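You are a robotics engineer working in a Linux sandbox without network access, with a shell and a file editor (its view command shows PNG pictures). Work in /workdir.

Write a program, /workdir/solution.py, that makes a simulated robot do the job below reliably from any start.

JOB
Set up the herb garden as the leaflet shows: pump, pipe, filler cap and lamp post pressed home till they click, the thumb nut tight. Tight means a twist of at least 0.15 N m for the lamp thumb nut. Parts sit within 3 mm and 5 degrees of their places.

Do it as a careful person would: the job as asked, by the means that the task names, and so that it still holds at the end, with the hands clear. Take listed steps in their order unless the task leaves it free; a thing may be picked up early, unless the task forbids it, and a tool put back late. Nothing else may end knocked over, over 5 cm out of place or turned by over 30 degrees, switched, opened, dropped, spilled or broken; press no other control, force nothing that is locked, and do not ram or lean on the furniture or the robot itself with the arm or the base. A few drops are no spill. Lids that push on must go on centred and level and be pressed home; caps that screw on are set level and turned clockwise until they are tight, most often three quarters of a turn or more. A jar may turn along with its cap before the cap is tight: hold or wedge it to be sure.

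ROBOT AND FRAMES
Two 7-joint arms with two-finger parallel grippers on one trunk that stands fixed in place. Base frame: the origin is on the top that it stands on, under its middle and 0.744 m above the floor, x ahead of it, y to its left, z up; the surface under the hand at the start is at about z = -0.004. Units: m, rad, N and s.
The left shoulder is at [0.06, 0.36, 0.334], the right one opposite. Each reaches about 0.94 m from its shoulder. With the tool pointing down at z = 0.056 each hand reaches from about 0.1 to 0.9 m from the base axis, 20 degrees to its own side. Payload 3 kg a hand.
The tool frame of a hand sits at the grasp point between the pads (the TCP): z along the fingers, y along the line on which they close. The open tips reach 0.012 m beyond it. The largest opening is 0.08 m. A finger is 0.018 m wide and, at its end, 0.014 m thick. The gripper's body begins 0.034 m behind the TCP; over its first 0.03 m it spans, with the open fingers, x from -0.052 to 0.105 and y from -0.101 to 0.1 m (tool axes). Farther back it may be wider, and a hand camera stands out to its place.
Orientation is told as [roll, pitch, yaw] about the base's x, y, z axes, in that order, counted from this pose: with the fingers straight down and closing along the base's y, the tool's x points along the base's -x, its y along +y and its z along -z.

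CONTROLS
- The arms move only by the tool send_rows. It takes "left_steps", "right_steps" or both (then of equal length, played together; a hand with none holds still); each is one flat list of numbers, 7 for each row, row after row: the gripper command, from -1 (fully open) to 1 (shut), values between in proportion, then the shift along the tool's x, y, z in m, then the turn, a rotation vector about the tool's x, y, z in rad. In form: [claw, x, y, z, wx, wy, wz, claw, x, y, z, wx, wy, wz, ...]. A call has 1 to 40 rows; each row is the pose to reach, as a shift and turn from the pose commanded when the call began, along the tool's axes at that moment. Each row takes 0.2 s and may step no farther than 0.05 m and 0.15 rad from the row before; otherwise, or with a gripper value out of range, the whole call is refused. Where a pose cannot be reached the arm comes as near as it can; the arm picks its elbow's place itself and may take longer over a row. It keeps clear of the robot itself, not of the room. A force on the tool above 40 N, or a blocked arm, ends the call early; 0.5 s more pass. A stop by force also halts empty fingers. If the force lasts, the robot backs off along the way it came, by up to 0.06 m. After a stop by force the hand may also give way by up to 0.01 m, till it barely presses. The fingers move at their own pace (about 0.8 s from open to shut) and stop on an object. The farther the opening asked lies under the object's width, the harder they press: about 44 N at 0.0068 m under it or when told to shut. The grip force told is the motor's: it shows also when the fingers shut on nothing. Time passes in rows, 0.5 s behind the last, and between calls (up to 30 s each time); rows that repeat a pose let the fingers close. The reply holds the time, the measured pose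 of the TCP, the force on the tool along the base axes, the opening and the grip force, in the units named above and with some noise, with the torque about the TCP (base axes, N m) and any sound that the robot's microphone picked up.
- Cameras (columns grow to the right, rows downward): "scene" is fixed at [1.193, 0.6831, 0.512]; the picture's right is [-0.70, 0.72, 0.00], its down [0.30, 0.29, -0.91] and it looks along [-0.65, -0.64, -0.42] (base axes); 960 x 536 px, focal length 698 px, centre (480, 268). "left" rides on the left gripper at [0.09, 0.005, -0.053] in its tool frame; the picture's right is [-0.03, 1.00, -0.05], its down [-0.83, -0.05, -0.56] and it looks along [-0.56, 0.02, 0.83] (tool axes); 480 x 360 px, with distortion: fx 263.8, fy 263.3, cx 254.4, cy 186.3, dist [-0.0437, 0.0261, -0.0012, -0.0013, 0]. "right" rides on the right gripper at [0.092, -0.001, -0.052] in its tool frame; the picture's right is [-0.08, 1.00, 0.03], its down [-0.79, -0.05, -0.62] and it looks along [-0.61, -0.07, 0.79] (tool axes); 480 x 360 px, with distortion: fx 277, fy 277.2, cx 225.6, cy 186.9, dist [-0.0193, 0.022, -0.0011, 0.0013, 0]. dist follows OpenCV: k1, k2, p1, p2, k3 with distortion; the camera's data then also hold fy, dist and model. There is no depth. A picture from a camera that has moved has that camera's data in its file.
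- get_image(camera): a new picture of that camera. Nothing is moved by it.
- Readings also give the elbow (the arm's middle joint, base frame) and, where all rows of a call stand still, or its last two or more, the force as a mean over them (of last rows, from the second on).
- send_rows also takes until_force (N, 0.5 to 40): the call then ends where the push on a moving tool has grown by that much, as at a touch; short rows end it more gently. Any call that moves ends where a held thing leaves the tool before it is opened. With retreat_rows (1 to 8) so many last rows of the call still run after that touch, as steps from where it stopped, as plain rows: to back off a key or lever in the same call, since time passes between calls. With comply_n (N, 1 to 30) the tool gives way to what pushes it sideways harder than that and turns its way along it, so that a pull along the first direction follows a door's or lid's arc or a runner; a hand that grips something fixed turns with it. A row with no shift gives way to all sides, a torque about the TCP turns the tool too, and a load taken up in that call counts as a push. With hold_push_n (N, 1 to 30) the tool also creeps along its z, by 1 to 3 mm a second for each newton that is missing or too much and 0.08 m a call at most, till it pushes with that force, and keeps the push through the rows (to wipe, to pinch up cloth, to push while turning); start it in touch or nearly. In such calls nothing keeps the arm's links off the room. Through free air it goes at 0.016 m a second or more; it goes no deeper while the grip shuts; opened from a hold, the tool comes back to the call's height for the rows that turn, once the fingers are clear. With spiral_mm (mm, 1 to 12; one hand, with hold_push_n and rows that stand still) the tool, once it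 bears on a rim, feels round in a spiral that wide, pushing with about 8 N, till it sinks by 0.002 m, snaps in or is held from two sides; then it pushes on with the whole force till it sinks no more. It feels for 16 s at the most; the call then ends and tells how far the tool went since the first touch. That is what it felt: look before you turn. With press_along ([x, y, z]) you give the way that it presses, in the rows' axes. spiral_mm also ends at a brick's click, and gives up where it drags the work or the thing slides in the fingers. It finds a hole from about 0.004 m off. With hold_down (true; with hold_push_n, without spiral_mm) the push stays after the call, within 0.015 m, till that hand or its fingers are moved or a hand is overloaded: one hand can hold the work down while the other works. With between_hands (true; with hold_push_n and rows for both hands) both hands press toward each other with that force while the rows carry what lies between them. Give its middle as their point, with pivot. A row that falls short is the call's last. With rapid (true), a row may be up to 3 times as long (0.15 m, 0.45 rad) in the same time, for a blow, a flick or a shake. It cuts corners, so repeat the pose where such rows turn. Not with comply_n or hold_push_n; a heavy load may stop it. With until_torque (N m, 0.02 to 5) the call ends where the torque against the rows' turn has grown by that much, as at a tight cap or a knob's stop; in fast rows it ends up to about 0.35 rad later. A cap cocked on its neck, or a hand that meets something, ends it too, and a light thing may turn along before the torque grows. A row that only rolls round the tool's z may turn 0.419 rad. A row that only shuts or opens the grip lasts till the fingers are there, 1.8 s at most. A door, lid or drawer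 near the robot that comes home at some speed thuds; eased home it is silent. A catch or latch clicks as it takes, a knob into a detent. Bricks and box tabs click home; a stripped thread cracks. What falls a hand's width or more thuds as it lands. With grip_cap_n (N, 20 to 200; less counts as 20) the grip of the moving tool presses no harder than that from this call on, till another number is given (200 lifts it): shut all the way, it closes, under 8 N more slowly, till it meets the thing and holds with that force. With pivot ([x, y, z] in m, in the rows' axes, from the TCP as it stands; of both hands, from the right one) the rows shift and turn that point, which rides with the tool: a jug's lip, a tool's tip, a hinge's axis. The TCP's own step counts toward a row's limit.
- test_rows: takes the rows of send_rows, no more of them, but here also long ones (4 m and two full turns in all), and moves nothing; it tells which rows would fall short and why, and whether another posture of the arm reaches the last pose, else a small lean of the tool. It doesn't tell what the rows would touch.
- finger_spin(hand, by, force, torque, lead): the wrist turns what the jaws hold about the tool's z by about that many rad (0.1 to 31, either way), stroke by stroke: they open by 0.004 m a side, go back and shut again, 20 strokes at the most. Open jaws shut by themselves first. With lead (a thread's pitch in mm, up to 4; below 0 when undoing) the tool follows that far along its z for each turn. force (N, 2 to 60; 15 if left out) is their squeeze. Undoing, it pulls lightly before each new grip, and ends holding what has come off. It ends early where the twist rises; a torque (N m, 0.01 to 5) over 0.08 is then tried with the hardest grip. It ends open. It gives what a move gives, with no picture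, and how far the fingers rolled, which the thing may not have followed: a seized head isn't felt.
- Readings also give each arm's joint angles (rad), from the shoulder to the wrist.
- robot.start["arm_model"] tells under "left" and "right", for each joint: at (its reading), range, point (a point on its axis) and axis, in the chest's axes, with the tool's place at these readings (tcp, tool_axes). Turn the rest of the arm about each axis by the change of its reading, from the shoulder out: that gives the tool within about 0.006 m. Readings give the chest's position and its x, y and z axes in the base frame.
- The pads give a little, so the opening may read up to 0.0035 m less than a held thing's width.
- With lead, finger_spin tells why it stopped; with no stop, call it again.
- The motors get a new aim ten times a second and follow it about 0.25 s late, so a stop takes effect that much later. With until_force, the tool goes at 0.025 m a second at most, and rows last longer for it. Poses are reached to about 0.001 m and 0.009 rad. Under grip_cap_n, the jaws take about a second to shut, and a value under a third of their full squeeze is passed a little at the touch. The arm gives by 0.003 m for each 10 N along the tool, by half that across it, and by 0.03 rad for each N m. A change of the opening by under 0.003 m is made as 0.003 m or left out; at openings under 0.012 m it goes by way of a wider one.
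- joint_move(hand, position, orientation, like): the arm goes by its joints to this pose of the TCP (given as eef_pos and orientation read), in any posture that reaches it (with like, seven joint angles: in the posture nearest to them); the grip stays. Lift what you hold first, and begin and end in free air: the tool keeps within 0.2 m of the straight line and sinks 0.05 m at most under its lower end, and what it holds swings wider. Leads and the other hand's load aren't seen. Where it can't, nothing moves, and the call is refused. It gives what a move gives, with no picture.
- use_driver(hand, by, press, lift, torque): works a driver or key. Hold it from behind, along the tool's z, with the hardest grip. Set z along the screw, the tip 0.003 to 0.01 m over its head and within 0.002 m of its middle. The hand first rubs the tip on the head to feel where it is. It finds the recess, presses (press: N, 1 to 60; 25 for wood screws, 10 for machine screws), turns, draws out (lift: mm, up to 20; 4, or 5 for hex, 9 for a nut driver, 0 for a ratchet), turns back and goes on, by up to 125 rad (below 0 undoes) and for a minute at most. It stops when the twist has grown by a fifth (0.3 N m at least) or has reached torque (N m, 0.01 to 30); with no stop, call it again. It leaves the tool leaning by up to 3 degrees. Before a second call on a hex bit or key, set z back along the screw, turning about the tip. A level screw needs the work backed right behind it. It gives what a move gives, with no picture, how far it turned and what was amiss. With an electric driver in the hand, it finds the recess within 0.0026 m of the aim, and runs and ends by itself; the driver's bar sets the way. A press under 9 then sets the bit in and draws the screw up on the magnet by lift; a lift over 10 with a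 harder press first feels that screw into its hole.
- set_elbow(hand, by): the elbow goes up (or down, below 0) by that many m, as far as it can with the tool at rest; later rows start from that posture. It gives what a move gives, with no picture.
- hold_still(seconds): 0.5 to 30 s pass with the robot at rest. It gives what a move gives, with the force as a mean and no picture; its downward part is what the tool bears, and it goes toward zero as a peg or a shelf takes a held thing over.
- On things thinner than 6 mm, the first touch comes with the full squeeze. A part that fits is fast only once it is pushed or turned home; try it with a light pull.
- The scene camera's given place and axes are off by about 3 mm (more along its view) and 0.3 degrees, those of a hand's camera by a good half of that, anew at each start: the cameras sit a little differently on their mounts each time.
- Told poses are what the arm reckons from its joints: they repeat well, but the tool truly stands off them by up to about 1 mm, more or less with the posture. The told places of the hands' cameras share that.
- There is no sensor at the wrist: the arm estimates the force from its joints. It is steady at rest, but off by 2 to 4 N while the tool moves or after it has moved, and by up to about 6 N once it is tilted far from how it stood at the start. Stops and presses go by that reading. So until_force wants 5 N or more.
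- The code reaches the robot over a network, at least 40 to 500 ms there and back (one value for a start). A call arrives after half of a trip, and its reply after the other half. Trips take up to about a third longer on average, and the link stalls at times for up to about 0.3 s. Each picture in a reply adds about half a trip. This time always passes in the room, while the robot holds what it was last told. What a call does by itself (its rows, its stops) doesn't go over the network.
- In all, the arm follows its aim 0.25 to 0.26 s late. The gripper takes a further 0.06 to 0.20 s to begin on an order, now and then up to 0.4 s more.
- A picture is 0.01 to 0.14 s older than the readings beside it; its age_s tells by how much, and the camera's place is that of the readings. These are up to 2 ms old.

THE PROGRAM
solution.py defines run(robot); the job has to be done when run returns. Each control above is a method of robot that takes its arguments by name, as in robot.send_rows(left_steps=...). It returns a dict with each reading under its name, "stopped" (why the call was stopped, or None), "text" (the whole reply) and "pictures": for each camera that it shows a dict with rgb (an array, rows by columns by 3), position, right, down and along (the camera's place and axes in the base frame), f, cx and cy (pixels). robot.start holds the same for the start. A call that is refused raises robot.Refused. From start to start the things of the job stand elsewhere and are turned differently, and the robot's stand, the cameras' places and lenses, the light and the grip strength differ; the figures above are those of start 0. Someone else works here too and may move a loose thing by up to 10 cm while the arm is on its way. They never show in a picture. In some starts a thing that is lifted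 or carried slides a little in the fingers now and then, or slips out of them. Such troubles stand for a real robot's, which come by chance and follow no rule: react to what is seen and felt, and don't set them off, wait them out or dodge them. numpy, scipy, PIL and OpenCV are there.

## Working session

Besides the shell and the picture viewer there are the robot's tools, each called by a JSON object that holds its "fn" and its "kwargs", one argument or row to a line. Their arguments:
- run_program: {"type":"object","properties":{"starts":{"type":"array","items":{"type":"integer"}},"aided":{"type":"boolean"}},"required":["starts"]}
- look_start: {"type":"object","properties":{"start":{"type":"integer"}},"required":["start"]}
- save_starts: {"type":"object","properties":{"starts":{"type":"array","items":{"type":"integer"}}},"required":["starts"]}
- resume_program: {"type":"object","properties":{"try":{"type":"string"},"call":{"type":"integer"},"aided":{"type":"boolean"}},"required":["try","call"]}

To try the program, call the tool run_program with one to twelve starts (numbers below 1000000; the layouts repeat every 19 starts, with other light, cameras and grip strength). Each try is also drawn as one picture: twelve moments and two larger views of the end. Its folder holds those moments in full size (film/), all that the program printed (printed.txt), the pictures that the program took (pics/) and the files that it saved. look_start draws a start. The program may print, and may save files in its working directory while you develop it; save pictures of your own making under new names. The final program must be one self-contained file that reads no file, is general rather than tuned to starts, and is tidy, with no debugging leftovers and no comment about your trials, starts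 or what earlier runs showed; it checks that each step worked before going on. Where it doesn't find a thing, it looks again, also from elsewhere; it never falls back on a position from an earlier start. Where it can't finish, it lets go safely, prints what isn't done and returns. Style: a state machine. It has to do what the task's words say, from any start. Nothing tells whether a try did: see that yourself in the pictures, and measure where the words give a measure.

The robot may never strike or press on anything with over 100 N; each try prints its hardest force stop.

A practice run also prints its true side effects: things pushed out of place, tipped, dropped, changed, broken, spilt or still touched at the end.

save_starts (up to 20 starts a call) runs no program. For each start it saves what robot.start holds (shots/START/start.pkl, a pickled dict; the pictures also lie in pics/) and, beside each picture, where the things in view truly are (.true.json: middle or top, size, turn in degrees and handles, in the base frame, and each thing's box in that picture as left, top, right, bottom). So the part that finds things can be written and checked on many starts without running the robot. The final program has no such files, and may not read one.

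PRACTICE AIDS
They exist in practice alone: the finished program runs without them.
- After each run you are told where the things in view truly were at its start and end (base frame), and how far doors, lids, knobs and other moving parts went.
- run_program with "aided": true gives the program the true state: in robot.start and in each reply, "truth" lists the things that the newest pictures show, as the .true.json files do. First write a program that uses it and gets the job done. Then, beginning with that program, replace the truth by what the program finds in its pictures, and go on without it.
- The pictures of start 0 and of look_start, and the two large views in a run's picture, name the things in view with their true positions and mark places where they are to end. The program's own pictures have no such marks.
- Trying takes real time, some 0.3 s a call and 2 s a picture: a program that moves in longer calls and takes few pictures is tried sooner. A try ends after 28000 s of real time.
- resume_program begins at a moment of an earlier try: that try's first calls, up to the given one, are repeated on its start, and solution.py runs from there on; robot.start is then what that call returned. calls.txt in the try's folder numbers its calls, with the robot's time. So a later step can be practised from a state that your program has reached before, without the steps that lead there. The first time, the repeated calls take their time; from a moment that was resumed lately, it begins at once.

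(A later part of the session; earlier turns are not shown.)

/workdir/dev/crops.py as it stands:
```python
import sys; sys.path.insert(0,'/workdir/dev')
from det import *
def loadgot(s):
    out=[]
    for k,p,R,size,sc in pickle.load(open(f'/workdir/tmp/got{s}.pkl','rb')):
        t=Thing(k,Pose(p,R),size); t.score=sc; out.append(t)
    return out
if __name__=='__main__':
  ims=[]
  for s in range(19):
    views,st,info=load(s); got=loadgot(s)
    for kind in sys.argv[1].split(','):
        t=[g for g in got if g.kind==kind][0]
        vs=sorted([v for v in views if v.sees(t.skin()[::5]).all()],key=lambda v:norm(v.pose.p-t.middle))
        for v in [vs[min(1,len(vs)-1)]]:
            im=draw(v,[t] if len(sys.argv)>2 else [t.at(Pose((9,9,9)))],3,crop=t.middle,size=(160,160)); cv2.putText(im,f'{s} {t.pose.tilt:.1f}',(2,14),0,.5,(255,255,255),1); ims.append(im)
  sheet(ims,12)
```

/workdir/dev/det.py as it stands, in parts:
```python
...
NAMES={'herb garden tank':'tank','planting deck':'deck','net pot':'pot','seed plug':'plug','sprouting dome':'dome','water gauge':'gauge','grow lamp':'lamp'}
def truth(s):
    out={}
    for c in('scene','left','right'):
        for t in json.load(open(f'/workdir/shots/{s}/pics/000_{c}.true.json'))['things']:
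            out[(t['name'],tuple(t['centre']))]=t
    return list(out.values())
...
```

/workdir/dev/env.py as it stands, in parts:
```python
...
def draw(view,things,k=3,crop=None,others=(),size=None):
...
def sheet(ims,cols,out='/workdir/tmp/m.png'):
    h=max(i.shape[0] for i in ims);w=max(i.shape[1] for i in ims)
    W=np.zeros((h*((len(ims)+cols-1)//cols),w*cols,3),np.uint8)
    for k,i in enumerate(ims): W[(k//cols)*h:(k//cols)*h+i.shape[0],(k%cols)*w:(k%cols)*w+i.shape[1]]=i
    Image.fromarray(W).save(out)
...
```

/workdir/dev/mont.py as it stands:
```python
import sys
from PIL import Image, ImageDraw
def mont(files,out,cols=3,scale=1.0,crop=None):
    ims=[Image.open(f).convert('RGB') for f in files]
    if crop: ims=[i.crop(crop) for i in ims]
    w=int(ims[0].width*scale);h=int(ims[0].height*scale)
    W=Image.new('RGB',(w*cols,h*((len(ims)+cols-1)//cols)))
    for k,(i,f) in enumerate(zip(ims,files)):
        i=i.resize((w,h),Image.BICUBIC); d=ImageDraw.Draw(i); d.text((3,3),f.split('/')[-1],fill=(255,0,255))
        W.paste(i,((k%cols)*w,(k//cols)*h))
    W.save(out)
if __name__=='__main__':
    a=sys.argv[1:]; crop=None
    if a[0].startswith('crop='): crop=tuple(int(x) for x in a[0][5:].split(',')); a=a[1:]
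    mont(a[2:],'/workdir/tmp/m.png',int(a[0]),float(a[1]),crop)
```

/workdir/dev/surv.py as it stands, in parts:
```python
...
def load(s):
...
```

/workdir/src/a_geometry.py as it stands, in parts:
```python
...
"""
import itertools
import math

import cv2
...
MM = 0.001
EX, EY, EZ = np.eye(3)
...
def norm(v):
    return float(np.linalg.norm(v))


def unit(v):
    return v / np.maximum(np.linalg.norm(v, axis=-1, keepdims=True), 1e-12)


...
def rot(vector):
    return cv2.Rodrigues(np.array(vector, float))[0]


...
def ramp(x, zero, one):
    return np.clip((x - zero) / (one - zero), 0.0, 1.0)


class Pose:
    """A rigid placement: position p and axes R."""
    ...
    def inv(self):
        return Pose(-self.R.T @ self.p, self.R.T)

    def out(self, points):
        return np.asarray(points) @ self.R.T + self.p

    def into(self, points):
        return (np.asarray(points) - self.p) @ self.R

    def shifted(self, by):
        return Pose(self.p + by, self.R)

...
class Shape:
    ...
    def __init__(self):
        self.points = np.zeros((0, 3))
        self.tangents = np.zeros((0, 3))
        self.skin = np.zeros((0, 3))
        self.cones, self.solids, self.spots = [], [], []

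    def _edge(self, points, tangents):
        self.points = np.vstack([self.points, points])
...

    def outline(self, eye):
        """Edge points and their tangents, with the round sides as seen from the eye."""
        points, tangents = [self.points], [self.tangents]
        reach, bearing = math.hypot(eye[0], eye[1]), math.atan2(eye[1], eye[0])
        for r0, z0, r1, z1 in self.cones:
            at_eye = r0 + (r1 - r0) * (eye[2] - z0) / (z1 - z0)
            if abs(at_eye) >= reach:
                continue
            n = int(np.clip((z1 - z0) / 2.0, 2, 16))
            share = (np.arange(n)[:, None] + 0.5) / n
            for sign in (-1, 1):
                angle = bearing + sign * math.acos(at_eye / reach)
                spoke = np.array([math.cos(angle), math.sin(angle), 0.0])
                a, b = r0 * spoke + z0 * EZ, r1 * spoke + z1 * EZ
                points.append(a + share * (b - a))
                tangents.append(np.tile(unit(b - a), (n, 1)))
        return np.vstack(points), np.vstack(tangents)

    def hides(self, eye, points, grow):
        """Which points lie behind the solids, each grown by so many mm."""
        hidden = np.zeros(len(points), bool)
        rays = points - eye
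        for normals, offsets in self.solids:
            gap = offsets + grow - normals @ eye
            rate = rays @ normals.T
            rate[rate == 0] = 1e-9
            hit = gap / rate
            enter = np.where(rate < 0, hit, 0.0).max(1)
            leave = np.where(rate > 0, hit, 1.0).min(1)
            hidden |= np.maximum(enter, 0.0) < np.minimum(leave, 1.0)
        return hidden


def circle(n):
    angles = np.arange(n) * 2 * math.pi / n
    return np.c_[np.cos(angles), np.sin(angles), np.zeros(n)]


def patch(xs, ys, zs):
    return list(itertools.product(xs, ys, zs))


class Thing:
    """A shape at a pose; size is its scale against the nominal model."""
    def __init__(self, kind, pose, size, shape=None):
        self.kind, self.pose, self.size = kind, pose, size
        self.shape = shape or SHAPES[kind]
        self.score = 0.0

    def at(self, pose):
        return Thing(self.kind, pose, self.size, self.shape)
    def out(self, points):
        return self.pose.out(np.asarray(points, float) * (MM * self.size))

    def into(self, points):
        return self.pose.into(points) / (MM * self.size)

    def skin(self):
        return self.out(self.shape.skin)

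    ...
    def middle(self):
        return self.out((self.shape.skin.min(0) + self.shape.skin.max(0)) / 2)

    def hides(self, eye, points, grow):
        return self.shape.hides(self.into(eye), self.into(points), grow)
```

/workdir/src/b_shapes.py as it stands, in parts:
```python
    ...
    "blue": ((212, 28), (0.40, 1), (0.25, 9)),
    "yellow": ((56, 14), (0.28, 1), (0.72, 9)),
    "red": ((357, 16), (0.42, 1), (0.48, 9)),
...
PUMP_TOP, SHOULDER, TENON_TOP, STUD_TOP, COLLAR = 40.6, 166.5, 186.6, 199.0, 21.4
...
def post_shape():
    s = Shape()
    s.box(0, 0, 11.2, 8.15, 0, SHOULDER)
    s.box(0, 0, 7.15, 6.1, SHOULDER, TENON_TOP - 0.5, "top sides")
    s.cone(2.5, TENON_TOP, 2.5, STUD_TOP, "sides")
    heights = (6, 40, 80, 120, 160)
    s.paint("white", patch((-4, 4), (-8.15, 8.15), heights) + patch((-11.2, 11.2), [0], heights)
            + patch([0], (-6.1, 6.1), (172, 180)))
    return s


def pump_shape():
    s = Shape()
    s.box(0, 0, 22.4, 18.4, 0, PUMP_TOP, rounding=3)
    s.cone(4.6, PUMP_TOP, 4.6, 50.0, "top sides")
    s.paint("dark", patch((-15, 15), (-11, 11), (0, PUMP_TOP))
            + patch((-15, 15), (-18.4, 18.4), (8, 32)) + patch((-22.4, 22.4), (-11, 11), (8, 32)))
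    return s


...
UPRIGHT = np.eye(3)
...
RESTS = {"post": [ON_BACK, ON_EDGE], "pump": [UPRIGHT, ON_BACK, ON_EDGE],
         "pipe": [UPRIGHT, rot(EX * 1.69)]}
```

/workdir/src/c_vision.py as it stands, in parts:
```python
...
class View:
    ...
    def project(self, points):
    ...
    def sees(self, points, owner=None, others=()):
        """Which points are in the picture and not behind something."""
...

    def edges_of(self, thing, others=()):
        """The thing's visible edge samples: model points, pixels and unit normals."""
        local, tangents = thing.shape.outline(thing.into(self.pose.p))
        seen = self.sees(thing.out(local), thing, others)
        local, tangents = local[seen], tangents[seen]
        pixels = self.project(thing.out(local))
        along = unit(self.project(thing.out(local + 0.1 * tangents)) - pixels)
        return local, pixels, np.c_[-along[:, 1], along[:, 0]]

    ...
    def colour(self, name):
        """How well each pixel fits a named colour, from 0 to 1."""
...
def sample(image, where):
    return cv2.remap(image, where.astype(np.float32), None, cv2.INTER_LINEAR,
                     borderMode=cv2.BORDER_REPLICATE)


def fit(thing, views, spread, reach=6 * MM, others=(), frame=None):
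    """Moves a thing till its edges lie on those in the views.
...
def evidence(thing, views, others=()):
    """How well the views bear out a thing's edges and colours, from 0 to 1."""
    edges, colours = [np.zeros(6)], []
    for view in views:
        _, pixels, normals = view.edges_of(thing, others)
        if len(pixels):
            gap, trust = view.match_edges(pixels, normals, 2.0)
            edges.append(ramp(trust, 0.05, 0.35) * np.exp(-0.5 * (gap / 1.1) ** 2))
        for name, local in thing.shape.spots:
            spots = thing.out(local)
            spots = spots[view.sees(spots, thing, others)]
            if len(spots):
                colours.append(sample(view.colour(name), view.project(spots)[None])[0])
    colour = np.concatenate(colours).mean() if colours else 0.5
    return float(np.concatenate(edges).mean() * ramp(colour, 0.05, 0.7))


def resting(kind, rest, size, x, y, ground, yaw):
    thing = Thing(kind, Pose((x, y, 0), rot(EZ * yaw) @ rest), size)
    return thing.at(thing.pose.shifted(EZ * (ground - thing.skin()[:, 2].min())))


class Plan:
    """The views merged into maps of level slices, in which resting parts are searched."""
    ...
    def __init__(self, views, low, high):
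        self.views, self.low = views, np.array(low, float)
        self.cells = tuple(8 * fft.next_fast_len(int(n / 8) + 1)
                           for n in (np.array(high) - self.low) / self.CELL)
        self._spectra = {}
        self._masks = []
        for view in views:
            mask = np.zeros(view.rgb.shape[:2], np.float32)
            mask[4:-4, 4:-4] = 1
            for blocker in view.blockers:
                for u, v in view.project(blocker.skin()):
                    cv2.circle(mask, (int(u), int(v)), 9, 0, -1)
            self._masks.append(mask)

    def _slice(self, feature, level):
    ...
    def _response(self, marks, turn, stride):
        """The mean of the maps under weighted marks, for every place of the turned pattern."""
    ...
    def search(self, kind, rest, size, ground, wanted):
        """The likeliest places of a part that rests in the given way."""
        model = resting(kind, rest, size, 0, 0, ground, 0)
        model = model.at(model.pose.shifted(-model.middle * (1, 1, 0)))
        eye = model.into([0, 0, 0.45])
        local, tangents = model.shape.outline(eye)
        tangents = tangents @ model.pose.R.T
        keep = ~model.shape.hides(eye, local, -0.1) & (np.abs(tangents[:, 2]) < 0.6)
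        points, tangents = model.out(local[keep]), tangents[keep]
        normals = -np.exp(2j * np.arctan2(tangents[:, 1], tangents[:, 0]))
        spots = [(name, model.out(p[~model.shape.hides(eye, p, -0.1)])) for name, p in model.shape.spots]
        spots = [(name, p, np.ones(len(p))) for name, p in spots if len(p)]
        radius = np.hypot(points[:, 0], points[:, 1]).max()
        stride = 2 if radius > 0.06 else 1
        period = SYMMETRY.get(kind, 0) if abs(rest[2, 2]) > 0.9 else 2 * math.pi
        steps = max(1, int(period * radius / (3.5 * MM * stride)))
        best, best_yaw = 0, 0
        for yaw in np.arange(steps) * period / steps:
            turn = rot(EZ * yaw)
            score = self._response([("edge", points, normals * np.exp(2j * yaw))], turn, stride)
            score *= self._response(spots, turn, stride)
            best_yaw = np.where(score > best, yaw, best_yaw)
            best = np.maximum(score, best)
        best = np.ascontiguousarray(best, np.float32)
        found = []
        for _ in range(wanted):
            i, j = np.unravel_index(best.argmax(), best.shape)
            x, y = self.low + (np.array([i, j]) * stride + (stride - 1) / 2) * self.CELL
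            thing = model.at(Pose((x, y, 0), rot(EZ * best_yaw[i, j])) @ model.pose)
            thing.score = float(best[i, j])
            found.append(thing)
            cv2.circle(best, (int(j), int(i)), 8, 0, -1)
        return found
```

```bash
cd /workdir && cut -c1-900 runs/007_start1/printed.txt | sed "s/'truth.*//" ; ls runs/007_start1/pics/*.png; python3 dev/mont.py 2 1 $(ls runs/007_start1/pics/*.png | tail -4)
```

```text
{'stopped': None, 'text': 'every row is in reach', 'every row is in reach': '', 
0.56 0 right hand would fall short: row 1 (row 1: joint 4 at its end (1 is at the shoulder); short by 0.091 m and 0.122 rad; no clear posture reaches the last pose from here; it does with the tool turned by [-0.14, 0.227, 0.0] rad about the base axes)
0.56 0.25 every row is in reach
0.56 0.5 every row is in reach
2.1 0 right hand would fall short: row 1 (row 1: joint 4 at its end (1 is at the shoulder); short by 0.091 m and 0.454 rad; no clear posture reaches the last pose from here; it does with the tool turned by [-0.262, 0.07, 0.0] rad about the base axes)
3.1 -0.4 every row is in reach
every row is in reach
right hand would fall short: row 1 (row 1: the arm is stretched; short by 0.011 m and 0.0 rad; no clear posture reaches the last pose from here; it does with the tool turned by [0.367, -0.367, 0.0] rad about the base axes)
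[ 1.57009246e-16 -7.07106781e-01 -7.07106781e-01] [-1.57009246e-16  7.07106781e-01 -7.07106781e-01] [ 1.57009246e-16  7.07106781e-01 -7.07106781e-01] [-1.57009246e-16 -7.07106781e-01 -7.07106781e-01]
[ 0.335  0.035  0.216  2.236  1.096  0.74  -1.827] [ 0.574 -0.18  -0.335  2.381  0.915  0.948 -1.901]
0.12 -0.12034957415795039 None [ 1.2  0.4 -1.8] [0.2, 1.6, 0.7]
0.08 -0.0801859089865545 None [0.  0.3 0.1] [0.2, 1.6, 0.7]
0.06 -0.06052834046956849 None [-0.5 -0.2 -0.3] [0.2, 1.6, 0.7]

right_grip_force: 0.1
right_joint angles: [0.665, -0.089, -0.202, 2.274, 0.997, 0.831, -1.77]
right_elbow: [0.111, -0.3411, 0.6558]
right joints allow a turn about the tool's z of: [3.84, -1.745]
chest position: [-0.0, -0.0001, 0.3342]
chest axes: [[1.0, 0.0, 0.0], [0.0, 1.0, 0.0], [0.0, 0.0, 1.0]]
0.05 -0.05027529214236354 None [-1.3 -0.7 -0.4] [0.2, 1.6, 0.7]
0.04 -0.04009295449327726 None [-0.2  0.2 -1.8] [0.2, 1.6, 0.7]
0.034 -0.03464823227814085 None [ 0.5 -0.8 -0.6] [0.2, 1.6, 0.7]
right_grip_force: 0.1
right_joint angles: [0.682, -0.038, -0.183, 2.264, 1.047, 0.791, -1.799]
right_elbow: [0.123, -0.3282, 0.6528]
right joints allow a turn about the tool's z of: [3.84, -1.745]
chest position: [-0.0, -0.0001, 0.3342]
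chest axes: [[1.0, 0.0, 0.0], [0.0, 1.0, 0.0], [0.0, 0.0, 1.0]]
0.03 -0.029698484809834984 None [ 0.5 -0.3  0.2] [0.2, 1.6, 0.7]
right_grip_force: 0.0
right_joint angles: [0.686, -0.028, -0.178, 2.26, 1.056, 0.784, -1.803]
right_elbow: [0.1251, -0.3261, 0.6519]
right joints allow a turn about the tool's z of: [3.84, -1.745]
chest position: [-0.0, -0.0001, 0.3342]
chest axes: [[1.0, 0.0, 0.0], [0.0, 1.0, 0.0], [0.0, 0.0, 1.0]]
{'stopped': None, 'text': "clock: 14.7\nleft_eef_pos: [0.5199, -0.0001, 0.3004]\nleft_orientation: [0.0, -0.787, -1.574]\nleft_contact_force: [0.3, 1.6, 0.2]\nleft_torque: [-0.02, -0.08, 0.08]\nleft_gripper_width: 0.0194\nleft_grip_force: 0.0\nleft_joint angles: [0.335, 0.035, 0.215, 2.238, 1.1, 0.738, -1.831]\nleft_elbow: [0.1398, 0.313, 0.647]\nright_eef_pos: [0.5199, -0.0207, 0.3213]\nright_orientation: [-0.003, -0.787, 1.573]\nright_contact_force: [0.5, -0.3, 0.2]\nright_torque: [0.05, 0.12, 0.15]\nright_gripper_width: 0.0281\nright_grip_force: 0.0\nright_joint angles: [0.686, -0.028, -0.178, 2.26, 1.056, 0.784, -1.803]\nright_elbow: [0.1251, -0.3261, 0.6519]\nright joints allow a turn about the tool's z of: [3.84, -1.745]\nchest position: [-0.0, -0.0001, 0.3342]\nchest axes: [[1.0, 0.0, 0.0], [0.0, 1.0, 0.0], [0.0, 0.0, 1.0]]", 'clock': 14.7, 'left_eef_pos': [0.5199, -0.0001, 0.3004
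runs/007_start1/pics/000_left.png
runs/007_start1/pics/000_right.png
runs/007_start1/pics/000_scene.png
runs/007_start1/pics/016_scene.png
runs/007_start1/pics/020_scene.png
runs/007_start1/pics/022_scene.png
runs/007_start1/pics/023_left.png
runs/007_start1/pics/024_right.png
```

View /workdir/tmp/m.png

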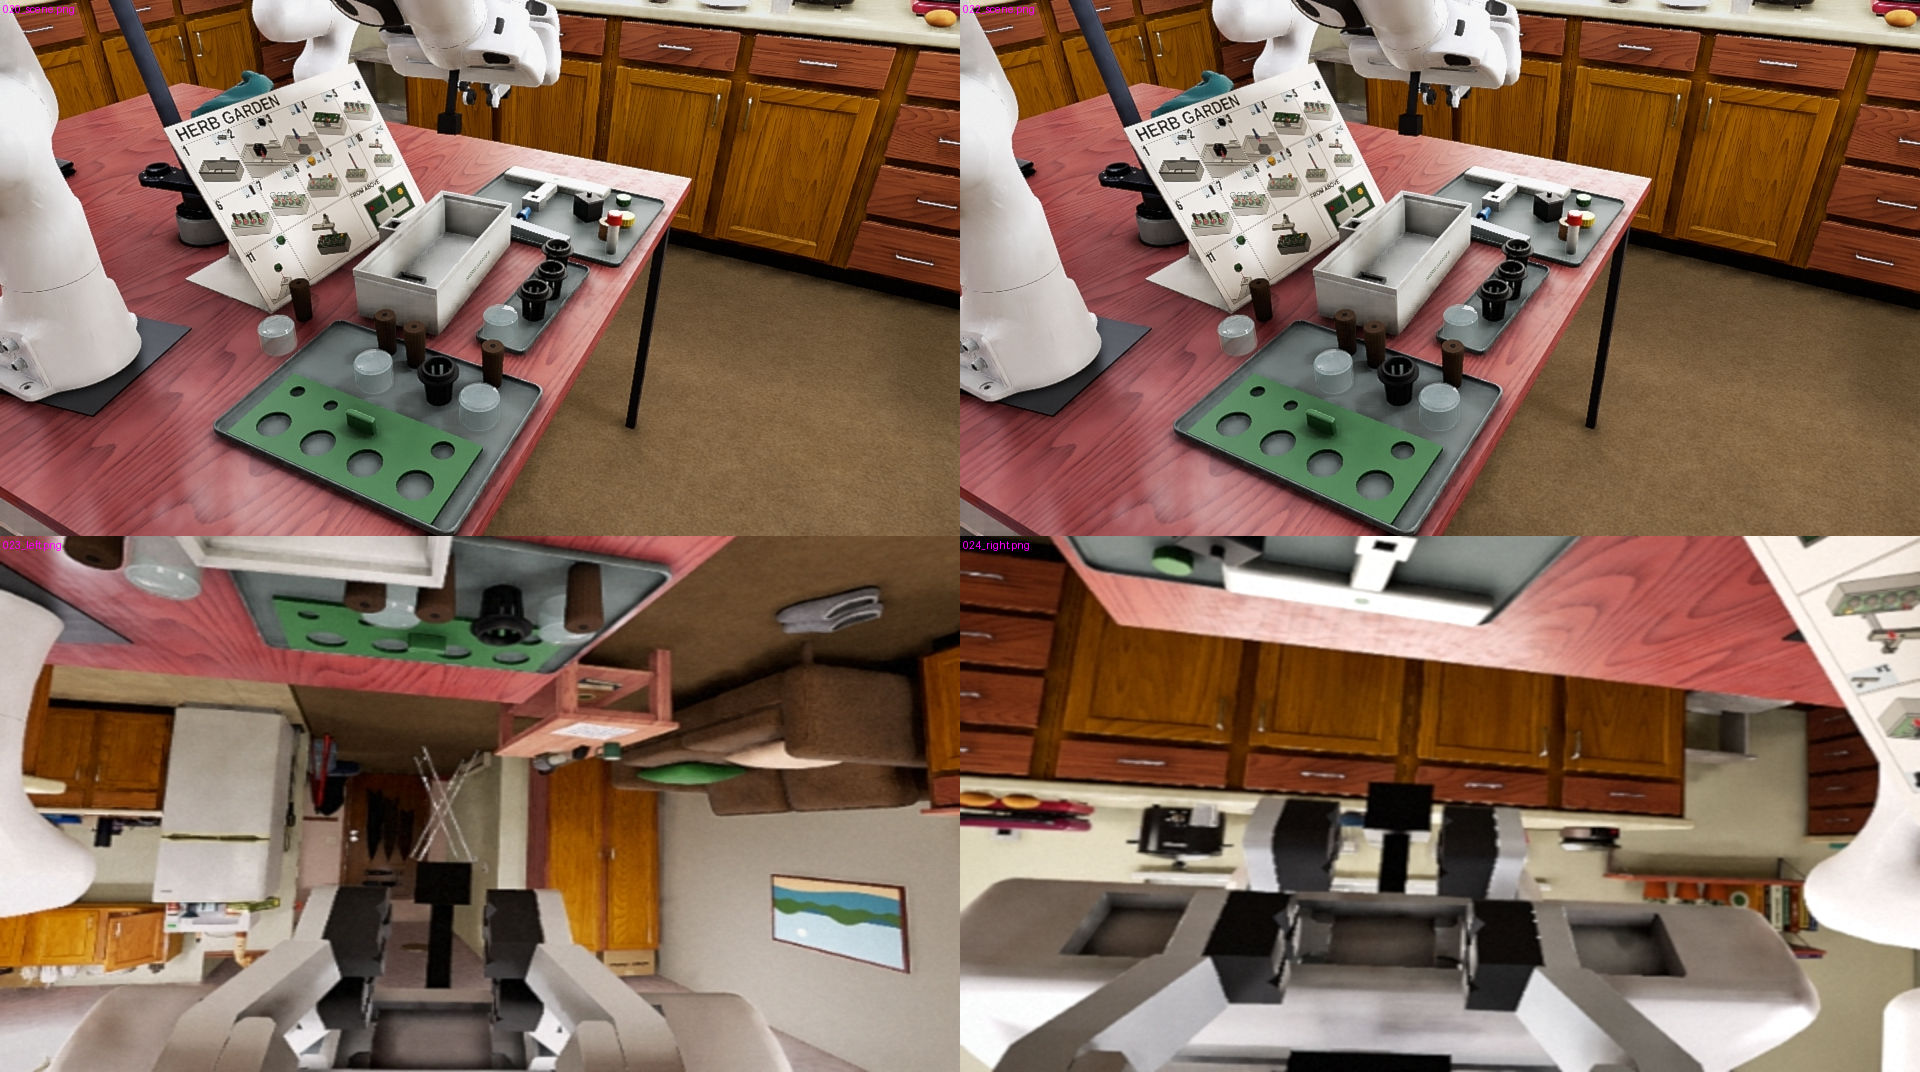

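```bash
cd /workdir && python3 - <<'E'
s=open('src/a_geometry.py').read()
s=s.replace("import itertools\nimport math\n","import collections\nimport enum\nimport itertools\nimport math\n")
s=s.replace("""        self.cones, self.solids, self.spots = [], [], []
""","""        self.cones, self.solids, self.spots = [], [], []
        self.tip = math.inf  # edges above this height tell its ends apart
""")
s=s.replace("""        self.score = 0.0

    def at""","""        self.score, self.fitted, self.doubted = 0.0, False, False

    def at""")
open('src/a_geometry.py','w').write(s)
s=open('src/b_shapes.py').read()
s=s.replace("""            + patch([0], (-6.1, 6.1), (172, 180)))
""","""            + patch([0], (-6.1, 6.1), (172, 180)))
    s.tip = SHOULDER - 1
""")
s=s.replace("""patch((-22.4, 22.4), (-11, 11), (8, 32)))
""","""patch((-22.4, 22.4), (-11, 11), (8, 32)))
    s.tip = PUMP_TOP
""")
s=s.replace('''"yellow": ((56, 14), (0.28, 1), (0.72, 9))''','''"yellow": ((56, 14), (0.16, 1), (0.75, 9))''')
open('src/b_shapes.py','w').write(s)
s=open('src/c_vision.py').read()
s=s.replace("""    edges, colours = [np.zeros(6)], []
    for view in views:
        _, pixels, normals = view.edges_of(thing, others)""","""    edges, weights, colours = [[0.0]], [[6.0]], []
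    for view in views:
        local, pixels, normals = view.edges_of(thing, others)""")
s=s.replace("""np.exp(-0.5 * (gap / 1.1) ** 2))
""","""np.exp(-0.5 * (gap / 1.1) ** 2))
            weights.append(1 + 3 * (local[:, 2] > thing.shape.tip))
""")
s=s.replace("""    return float(np.concatenate(edges).mean() * ramp(colour, 0.05, 0.7))""","""    edge = np.average(np.concatenate(edges), weights=np.concatenate(weights))
    return float(edge * ramp(colour, 0.05, 0.7))""")
s=s.replace("""            score *= self._response(spots, turn, stride)
""","""            score *= self._response(spots, turn, stride) ** 2
""")
s=s.replace("""        best = np.ascontiguousarray(best, np.float32)
""","""        self._spectra = {key: value for key, value in self._spectra.items() if key[0] == "edge"}
        best = np.ascontiguousarray(best, np.float32)
""")
open('src/c_vision.py','w').write(s)
s=open('src/a_geometry.py').read()
s=s.replace('''    def hides(self, eye, points, grow):
        return self.shape.hides(self.into(eye), self.into(points), grow)
''','''    def hides(self, eye, points, grow):
        eye, points = self.into(eye), self.into(points)
        low, high = self.shape.bounds
        to_middle = (low + high) / 2 - eye
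        passing = to_middle @ to_middle - (unit(points - eye) @ to_middle).max() ** 2
        if passing > (norm(high - low) / 2 + grow) ** 2:
            return np.zeros(len(points), bool)
        return self.shape.hides(eye, points, grow)
''')
s=s.replace("return self.out((self.shape.skin.min(0) + self.shape.skin.max(0)) / 2)","return self.out(self.shape.bounds.mean(0))")
s=s.replace('''    def outline(self, eye):''','''    @functools.cached_property
    def bounds(self):
        return np.array([self.skin.min(0), self.skin.max(0)])

    def outline(self, eye):''').replace("import enum\n","import enum\nimport functools\n")
open('src/a_geometry.py','w').write(s)
E
cat > src/d_bench.py <<'E'
# --------------------------------------------------------------------------
# The bench: where everything is
# --------------------------------------------------------------------------

KIT = {"tank": 1, "leaflet": 1, "deck": 1, "lamp": 1, "post": 1, "pump": 1, "pipe": 1,
       "pot": 4, "plug": 4, "dome": 4, "cap": 1, "gauge": 1, "nut": 1, "stand": 1}
WORK_AREA = (0.12, -0.72), (0.92, 0.70)
TRAY_FLOOR, TRAY_RIM = 4 * MM, 10 * MM
BELIEVED = 0.33


def overlap(a, b):
    """Whether two things claim the same room."""
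    if {a.kind, b.kind} == {"gauge", "stand"}:
        return False
    for one, other in ((a, b), (b, a)):
        core = 0.7 * one.skin()[::len(one.shape.skin) // 40 + 1] + 0.3 * one.middle
        local = other.into(core)
        inside = [(local @ normals.T < offsets + 2).all(1) for normals, offsets in other.shape.solids]
        if np.any(inside, 0).mean() > 0.2:
            return True
    return False


class Bench:
    """The kit's size, the table's height, the trays and all things found so far."""

    def __init__(self):
        self.size, self.table = None, None
        self.things = []
        self.rims, self.tray_spots = np.zeros((0, 3)), np.zeros((0, 2))

    def all(self, kind, fitted=None):
        return [t for t in self.things if t.kind == kind and fitted in (None, t.fitted)]

    def missing(self):
        sure = collections.Counter(t.kind for t in self.things if not t.doubted)
        return collections.Counter(KIT) - sure

    def besides(self, thing):
        return [t for t in self.things if t is not thing and not t.doubted]

    def measure(self, plan):
        """Takes the kit's size from the deck and the table's height from the tank."""
        def best(kind, sizes, spread):
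            guesses = [thing for size in sizes for ground in (-0.014, -0.004, 0.006)
                       for thing in plan.search(kind, UPRIGHT, size, ground, 1)]
            guesses.sort(key=lambda thing: -thing.score)
            fits = [fit(thing, plan.views, [.01, .01, .01, 0, 0, .1, spread]) for thing in guesses[:4]]
            return max(fits, key=lambda thing: thing.score)

        deck = best("deck", (0.91, 0.955, 1.0, 1.045, 1.09), 0.03)
        tank = best("tank", [deck.size], 0)
        if min(deck.score, tank.score) > 0.5:
            self.size, self.table = deck.size, tank.pose.p[2]
            self.things = [tank, deck]

    def settle(self, thing, views, others, height=2 * MM):
        """Fits a thing that rests somewhere; one that lies may also slope."""
        lean = 0.02 if thing.pose.tilt > 0.05 else 0
        reach = 15 * MM if thing.kind == "leaflet" else 5 * MM
        return fit(thing, views, [.01, .01, height, lean, lean, .1, 0], reach, others)

    def likeliest_rest(self, thing, views, others):
        """Tries the other ways in which a thing could rest on the same spot."""
        x, y = thing.middle[:2]
        ground = thing.skin()[:, 2].min()
        level = thing.pose.R[:, 0 if thing.pose.tilt < 0.5 else 2]
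        yaws = math.atan2(level[1], level[0]) + np.arange(4) * math.pi / 2
        guesses = [resting(thing.kind, rest, self.size, x, y, ground, yaw)
                   for rest in RESTS[thing.kind] for yaw in (yaws if thing.kind == "pump" else yaws[1::2])]
        return max([thing] + [self.settle(guess, views, others) for guess in guesses], key=lambda t: t.score)

    def doubt(self, views):
        """Marks the loose things that these views should show but do not."""
        for thing in self.things:
            if thing.fitted or thing.kind == "leaflet":
                continue
            others = self.besides(thing)
            probe = thing.skin()[::len(thing.shape.skin) // 30 + 1]
            showing = [view for view in views if view.sees(probe, None, others).mean() > 0.7]
            if showing:
                thing.doubted = (evidence(thing, showing, others) < BELIEVED
                                 and self.settle(thing, showing, others).score < BELIEVED)

    def search(self, plan):
        """Looks for what is missing; each find takes the place of a doubted thing."""
        known, finds = self.besides(None), []
        for kind, count in self.missing().items():
            size, ground = (1.0 if kind == "leaflet" else self.size), self.table
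            if kind not in ("leaflet", "tank"):
                ground += TRAY_FLOOR
            for rest in RESTS.get(kind, [UPRIGHT]):
                for guess in plan.search(kind, rest, size, ground, KIT[kind] + 2):
                    if guess.score > 0.05 and not any(overlap(guess, thing) for thing in known):
                        finds.append(self.settle(guess, plan.views, known))
        for find in sorted(finds, key=lambda thing: -thing.score):
            known = self.besides(None)
            if not self.missing()[find.kind] or any(overlap(find, thing) for thing in known):
                continue
            if find.kind in RESTS:
                find = self.likeliest_rest(find, plan.views, known)
            if find.score > BELIEVED:
                stale = [thing for thing in self.all(find.kind) if thing.doubted]
                if stale:
                    thing = min(stale, key=lambda t: norm(t.middle - find.middle))
                    self.move(thing, find.pose)
                else:
                    self.things.append(find)

    def move(self, thing, pose):
        """Notes a thing's new pose; the tank carries the fitted parts along."""
        change = pose @ thing.pose.inv()
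        for rider in self.things:
            if rider.fitted and thing.kind == "tank":
                rider.pose = change @ rider.pose
        thing.pose, thing.doubted = pose, False

    def trace_trays(self, views):
        """Finds the trays' rims and floors where grey meets the table's warm colour."""
        cell = 2 * MM
        xs, ys = (np.arange(low, high, cell) for low, high in zip(*WORK_AREA))
        grid = np.stack(np.meshgrid(xs, ys, [self.table + TRAY_RIM], indexing="ij"), -1)[:, :, 0]
        votes = np.zeros(grid.shape[:2], np.float32)
        for view in views:
            red, _, blue = cv2.split(view.rgb.astype(np.float32) / view.white)
            vote = 1 - 2 * ramp((red - blue) / (red + blue + 20), 0.03, 0.13)
            for thing in self.things:
                hull = cv2.convexHull(view.project(thing.skin()).astype(np.int32))
                cv2.fillConvexPoly(vote, hull, 0)
                cv2.polylines(vote, [hull], True, 0, 7)
            votes += sample(vote * view.unblocked(), view.project(grid))
        grey, wood = (cv2.morphologyEx((sign * votes > 0.5).astype(np.uint8), cv2.MORPH_OPEN, np.ones((2, 2)))
                      for sign in (1, -1))
        to_wood, to_edge = (cell * cv2.distanceTransform(mask, cv2.DIST_L2, 3) for mask in (1 - wood, grey))
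        self.rims = grid[(grey > 0) & (to_wood < 7 * MM)]
        inner = ((to_wood > 35 * MM) & (to_edge > 4 * MM))[::6, ::6]
        self.tray_spots = grid[::6, ::6][inner][:, :2]

    def obstacles(self, without=None):
        """The highest points of everything on the bench, a few mm apart."""
        points = np.vstack([t.skin() for t in self.things if t is not without] + [self.rims])
        points = points[np.argsort(-points[:, 2])]
        _, highest = np.unique(np.round(points[:, :2] / (3 * MM)) @ (1, 1e4), return_index=True)
        return points[highest]


E
python3 - <<'E'
s=open('/workdir/src/c_vision.py').read()
s=s.replace("""        self._masks = []
        for view in views:
            mask = np.zeros(view.rgb.shape[:2], np.float32)
            mask[4:-4, 4:-4] = 1
            for blocker in view.blockers:
                for u, v in view.project(blocker.skin()):
                    cv2.circle(mask, (int(u), int(v)), 9, 0, -1)
            self._masks.append(mask)
""","""        self._masks = [view.unblocked() for view in views]
""")
s=s.replace('''    def edges_of(self''','''    def unblocked(self):
        """A mask of the pixels that the hand and its load leave free."""
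        mask = np.zeros(self.rgb.shape[:2], np.float32)
        mask[4:-4, 4:-4] = 1
        for blocker in self.blockers:
            for u, v in self.project(blocker.skin()):
                cv2.circle(mask, (int(u), int(v)), 11, 0, -1)
        return mask

    def edges_of(self''')
s=s.replace('''    thing = Thing(kind, Pose((x, y, 0), rot(EZ * yaw) @ rest), size)
    return thing.at(thing.pose.shifted(EZ * (ground - thing.skin()[:, 2].min())))''','''    """A thing on the ground with its middle over x, y."""
    thing = Thing(kind, Pose(R=rot(EZ * yaw) @ rest), size)
    foot = np.r_[thing.middle[:2], thing.skin()[:, 2].min()]
    return thing.at(thing.pose.shifted((x, y, ground) - foot))''')
s=s.replace("""        model = model.at(model.pose.shifted(-model.middle * (1, 1, 0)))
""","")
open('/workdir/src/c_vision.py','w').write(s)
E
cat > dev/det2.py <<'E'
import sys; sys.path.insert(0,'/workdir/dev')
from det import *
for s in map(int,sys.argv[1:]):
    views,st,info=load(s); T=truth(s); t0=time.time(); B=Bench(); P=Plan(views,*WORK_AREA); B.measure(P); t1=time.time(); B.search(P); t2=time.time(); B.trace_trays(views); got=B.things
    tt=[t for t in T if 'tank' in t['name']][0]
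    print(f'== {s} {t1-t0:.0f}+{t2-t1:.0f}+{time.time()-t2:.0f}s size {B.size:.3f}/{tt["size"][0]/.28:.3f} table {B.table:.4f}/{tt["foot_top_z"][0]}',end=' ')
    E=[]
    for t in T:
        k=NAMES.get(t['name']); c=[g for g in got if g.kind==k]
        if c: E.append(min((g.middle-t['centre'] for g in c),key=norm)*1e3)
    E=np.array(E); print('max',abs(E).max(0).round(1),dict(B.missing()),' '.join(f'{g.kind}:{g.score*100:.0f}/{g.pose.tilt:.2f}' for g in got if g.kind in RESTS or g.kind=='tank' or g.score<.55))
    pickle.dump([(g.kind,g.pose.p,g.pose.R,g.size,g.score) for g in got],open(f'/workdir/tmp/got{s}.pkl','wb'))
    pickle.dump((B.size,B.table,B.rims,B.tray_spots),open(f'/workdir/tmp/bench{s}.pkl','wb'))
E
(OMP_NUM_THREADS=1 python3 dev/det2.py 0 1 2 3 4 5 6 7 8 9 > tmp/a.txt &  OMP_NUM_THREADS=1 python3 dev/det2.py 10 11 12 13 14 15 16 17 18 > tmp/b.txt; wait); cat tmp/a.txt tmp/b.txt
cat > tmp/t.py <<'E'
import sys; sys.path.insert(0,'/workdir/dev')
from crops import *
ims=[]
for s in (0,1,4,5,9,12,14,16,17):
    im=np.load(f'tmp/ortho{s}.npy'); size,table,rims,spots=pickle.load(open(f'tmp/bench{s}.pkl','rb'))
    for P,c in((rims,(0,255,255)),(spots,(255,0,255))):
        i=np.round((P[:,0]-.15)/.002).astype(int); j=np.round((P[:,1]+.7)/.002).astype(int); ok=(i>=0)&(i<im.shape[0])&(j>=0)&(j<im.shape[1]); im[i[ok],j[ok]]=c
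    ims.append(im[:,30:670])
sheet(ims,3)
E
python3 tmp/t.py
```

```text
== 0 12+15+0s size 1.049/1.050 table -0.0041/-0.004 max [241.   95.6   3.6] {'plug': 1} tank:91/0.00 pipe:65/0.00 post:62/1.57 pump:57/0.00
== 1 12+14+0s size 1.047/1.050 table -0.0004/-0.003 max [1.2 1.6 2.6] {} tank:82/0.00 post:62/1.58 pump:59/0.00 pipe:59/1.68
== 2 11+14+0s size 0.943/0.950 table -0.0048/-0.006 max [1.3 1.2 1.4] {} tank:80/0.00 pump:66/0.00 post:62/1.57 gauge:55/0.00 pipe:55/1.68
== 3 11+14+0s size 0.976/0.982 table -0.0055/-0.005 max [1.3 1.6 2.9] {} tank:83/0.00 pump:60/0.00 post:57/1.57 pipe:53/1.69
== 4 11+15+0s size 0.927/0.929 table -0.0064/-0.006 max [0.8 0.7 2.6] {'pipe': 1} tank:84/0.00 pump:65/0.00 post:63/1.57
== 5 11+13+0s size 0.986/0.993 table -0.0058/-0.006 max [1.5 0.8 1.5] {} tank:82/0.00 pump:66/0.00 post:59/1.57 pipe:40/1.69
== 6 10+14+0s size 0.932/0.939 table -0.0065/-0.01 max [2.6 1.6 2.9] {} tank:76/0.00 pump:58/0.00 post:57/1.58 pipe:45/1.69
== 7 11+14+0s size 0.928/0.932 table -0.0089/-0.009 max [2.  1.3 1. ] {} tank:74/0.00 pump:61/1.55 post:56/1.57 pipe:47/1.68
== 8 11+14+0s size 0.974/0.979 table -0.0072/-0.008 max [2.7 1.8 2.3] {} tank:77/0.00 pump:59/0.00 post:59/1.57 pipe:51/1.67
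== 9 10+13+0s size 0.975/0.979 table -0.0019/-0.001 max [1.3 1.  1.8] {} tank:80/0.00 pump:58/0.00 post:56/1.56 pipe:50/1.68
== 10 11+14+0s size 1.044/1.046 table -0.0013/-0.002 max [0.9 1.7 1.3] {} tank:89/0.00 post:64/1.57 pipe:57/1.68 pump:61/1.56
== 11 12+13+0s size 0.968/0.971 table 0.0000/-0.001 max [2.8 1.1 1.6] {} tank:84/0.00 pump:61/0.00 pipe:61/1.69 post:60/1.57
== 12 11+15+0s size 1.018/1.021 table -0.0068/-0.007 max [0.9 0.8 1.6] {} tank:83/0.00 post:60/1.57 pump:59/0.00 pipe:47/1.68
== 13 12+14+0s size 0.972/0.979 table -0.0013/-0.001 max [1.9 1.4 2.1] {} tank:82/0.00 post:62/1.57 pump:59/1.58 pipe:57/1.68
== 14 11+15+0s size 1.041/1.043 table -0.0034/-0.003 max [0.9 4.4 3.6] {} tank:75/0.00 pump:61/1.55 post:61/1.57 pipe:59/1.68 plug:36/0.00
== 15 12+14+0s size 1.050/1.054 table -0.0045/-0.003 max [1.1 1.3 2.7] {} tank:82/0.00 pump:65/0.00 pipe:60/0.00 post:53/1.57
== 16 11+14+0s size 0.959/0.961 table -0.0080/-0.008 max [1.  1.4 1.6] {} tank:87/0.00 pump:65/1.60 post:60/1.56 pipe:40/1.68
== 17 12+14+0s size 1.064/1.068 table -0.0017/-0.003 max [1.3 0.9 1.7] {} tank:91/0.00 pump:69/0.00 post:65/1.57 pipe:48/1.69
== 18 11+14+0s size 0.993/1.000 table -0.0026/-0.003 max [1.5 2.2 2.3] {} tank:74/0.00 pump:68/1.59 post:54/1.57 pipe:46/1.69
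```

View /workdir/tmp/m.png

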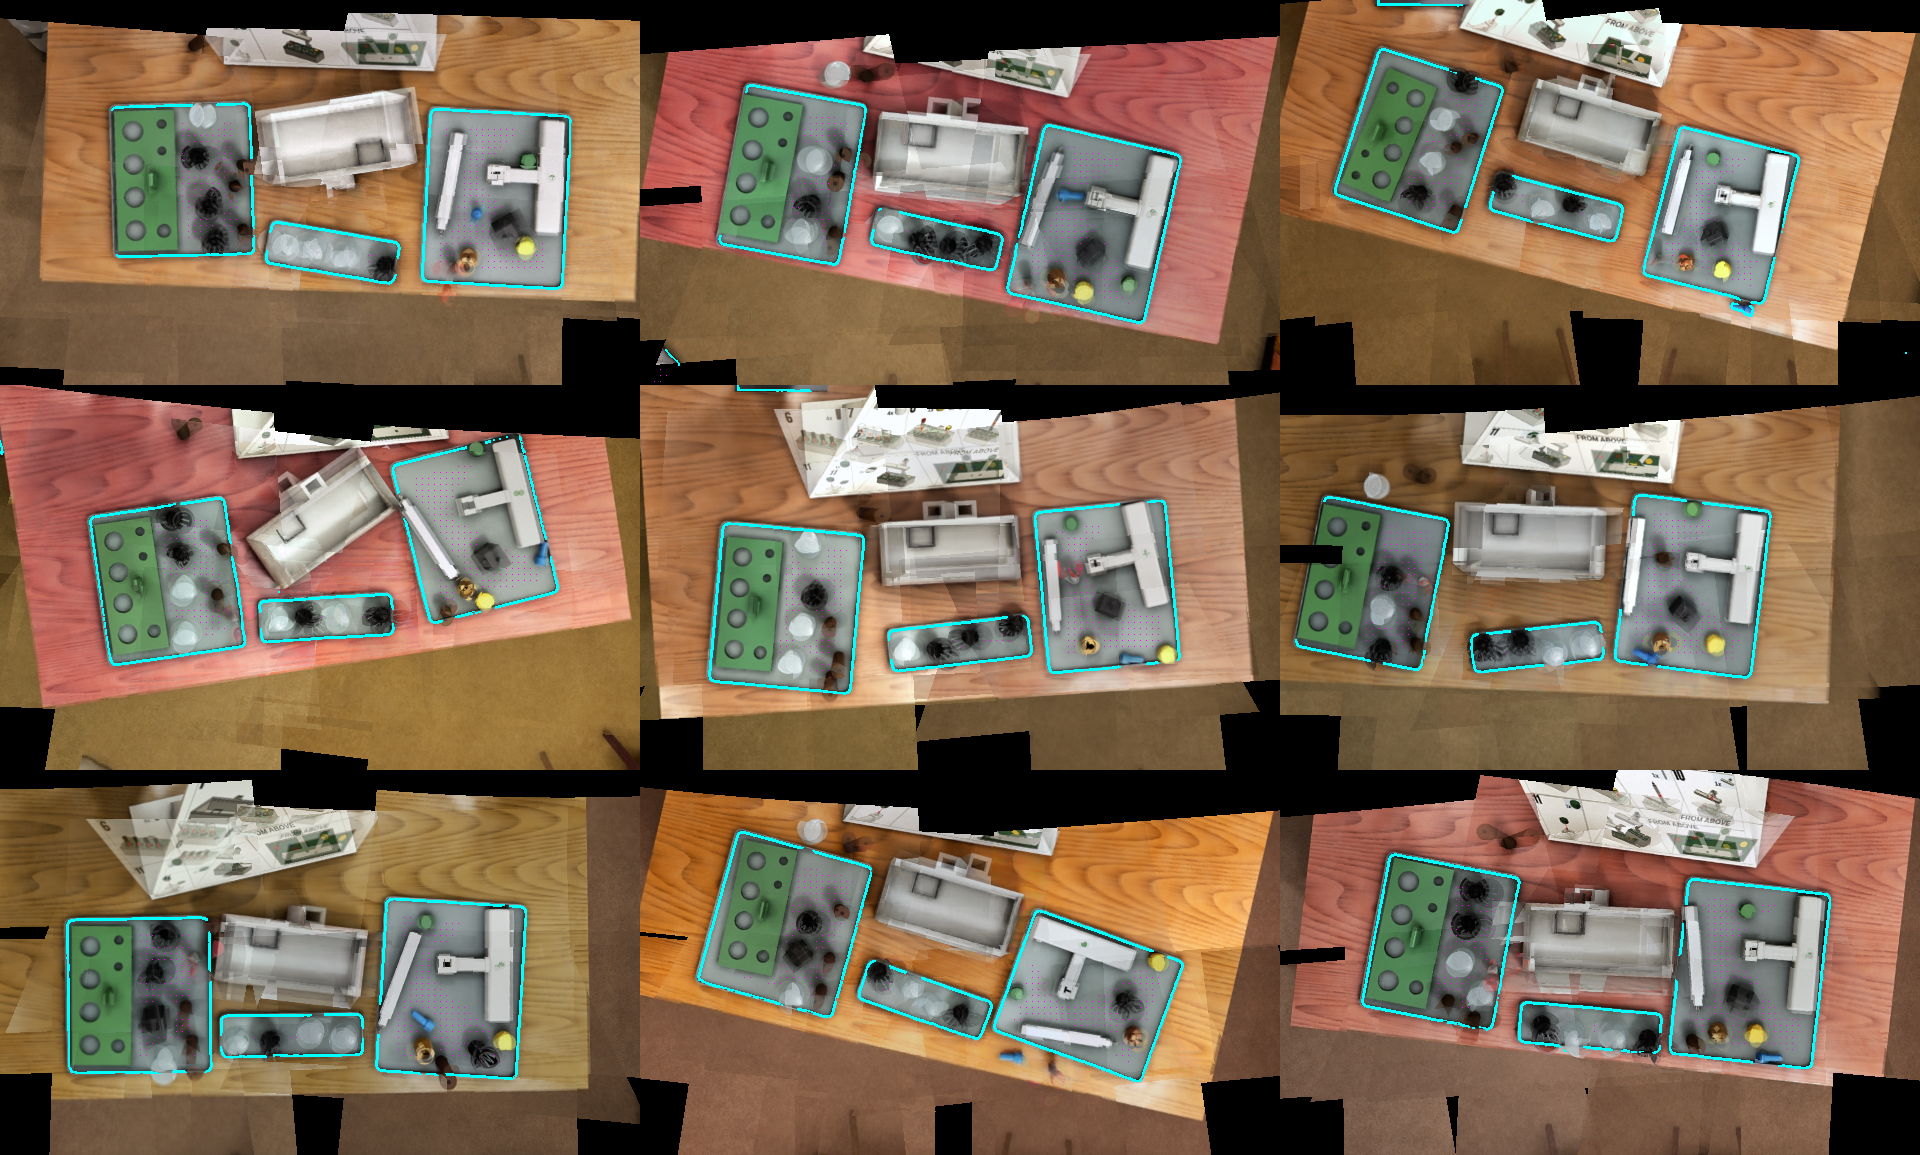

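```bash
cd /workdir && cat > tmp/t.py <<'E'
import sys; sys.path.insert(0,'/workdir/dev')
from crops import *
s=4; views,st,info=load(s); got=loadgot(s); B=Bench(); B.size,B.table,_,_=pickle.load(open(f'tmp/bench{s}.pkl','rb')); B.things=got
P=Plan(views,(0.6,0.1),(0.9,0.45)); best=None
for g in (0,0.004):
  for t in P.search('pipe',RESTS['pipe'][1],B.size,B.table+g,3):
    f=B.settle(t,views,got); l=B.likeliest_rest(f,views,got); print(g,t.middle,t.pose.R[:,2],round(t.score,2),round(f.score,2),round(l.score,2),l.middle,l.pose.R[:,2])
    if best is None or l.score>best.score: best=l
ims=[draw(v,[best],4,crop=best.middle,size=(260,260)) for v in views[:5]]
for v in views[:5]:
    v.rgb=np.repeat((v.colour('blue')*255).astype(np.uint8)[...,None],3,2); ims.append(draw(v,[best],4,crop=best.middle,size=(260,260)))
sheet(ims,5)
E
python3 tmp/t.py
```

```text
0 [0.7665 0.2815 0.0016] [-0.3144 -0.9418 -0.1189] 0.14 0.3 0.3 [0.7666 0.2814 0.0012] [-0.1639 -0.9799 -0.1142]
0 [0.7545 0.28   0.0016] [ 0.     -0.9929 -0.1189] 0.09 0.15 0.16 [ 0.7554  0.2811 -0.0008] [-0.0401 -0.992  -0.1197]
0 [0.768  0.2965 0.0016] [-0.1593 -0.98   -0.1189] 0.07 0.22 0.22 [0.7689 0.2947 0.0022] [-0.13   -0.9843 -0.1191]
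0.004 [0.7665 0.283  0.0056] [-0.0799  0.9897 -0.1189] 0.13 0.24 0.25 [0.7665 0.2814 0.002 ] [-0.1034 -0.9876 -0.1185]
0.004 [0.7545 0.2815 0.0056] [-0.1593 -0.98   -0.1189] 0.1 0.19 0.23 [0.7552 0.2812 0.0048] [ 0.2319  0.9654 -0.1191]
0.004 [0.7665 0.2965 0.0056] [-0.1593 -0.98   -0.1189] 0.06 0.2 0.2 [0.7679 0.2941 0.0056] [-0.1571 -0.9802 -0.1208]
```

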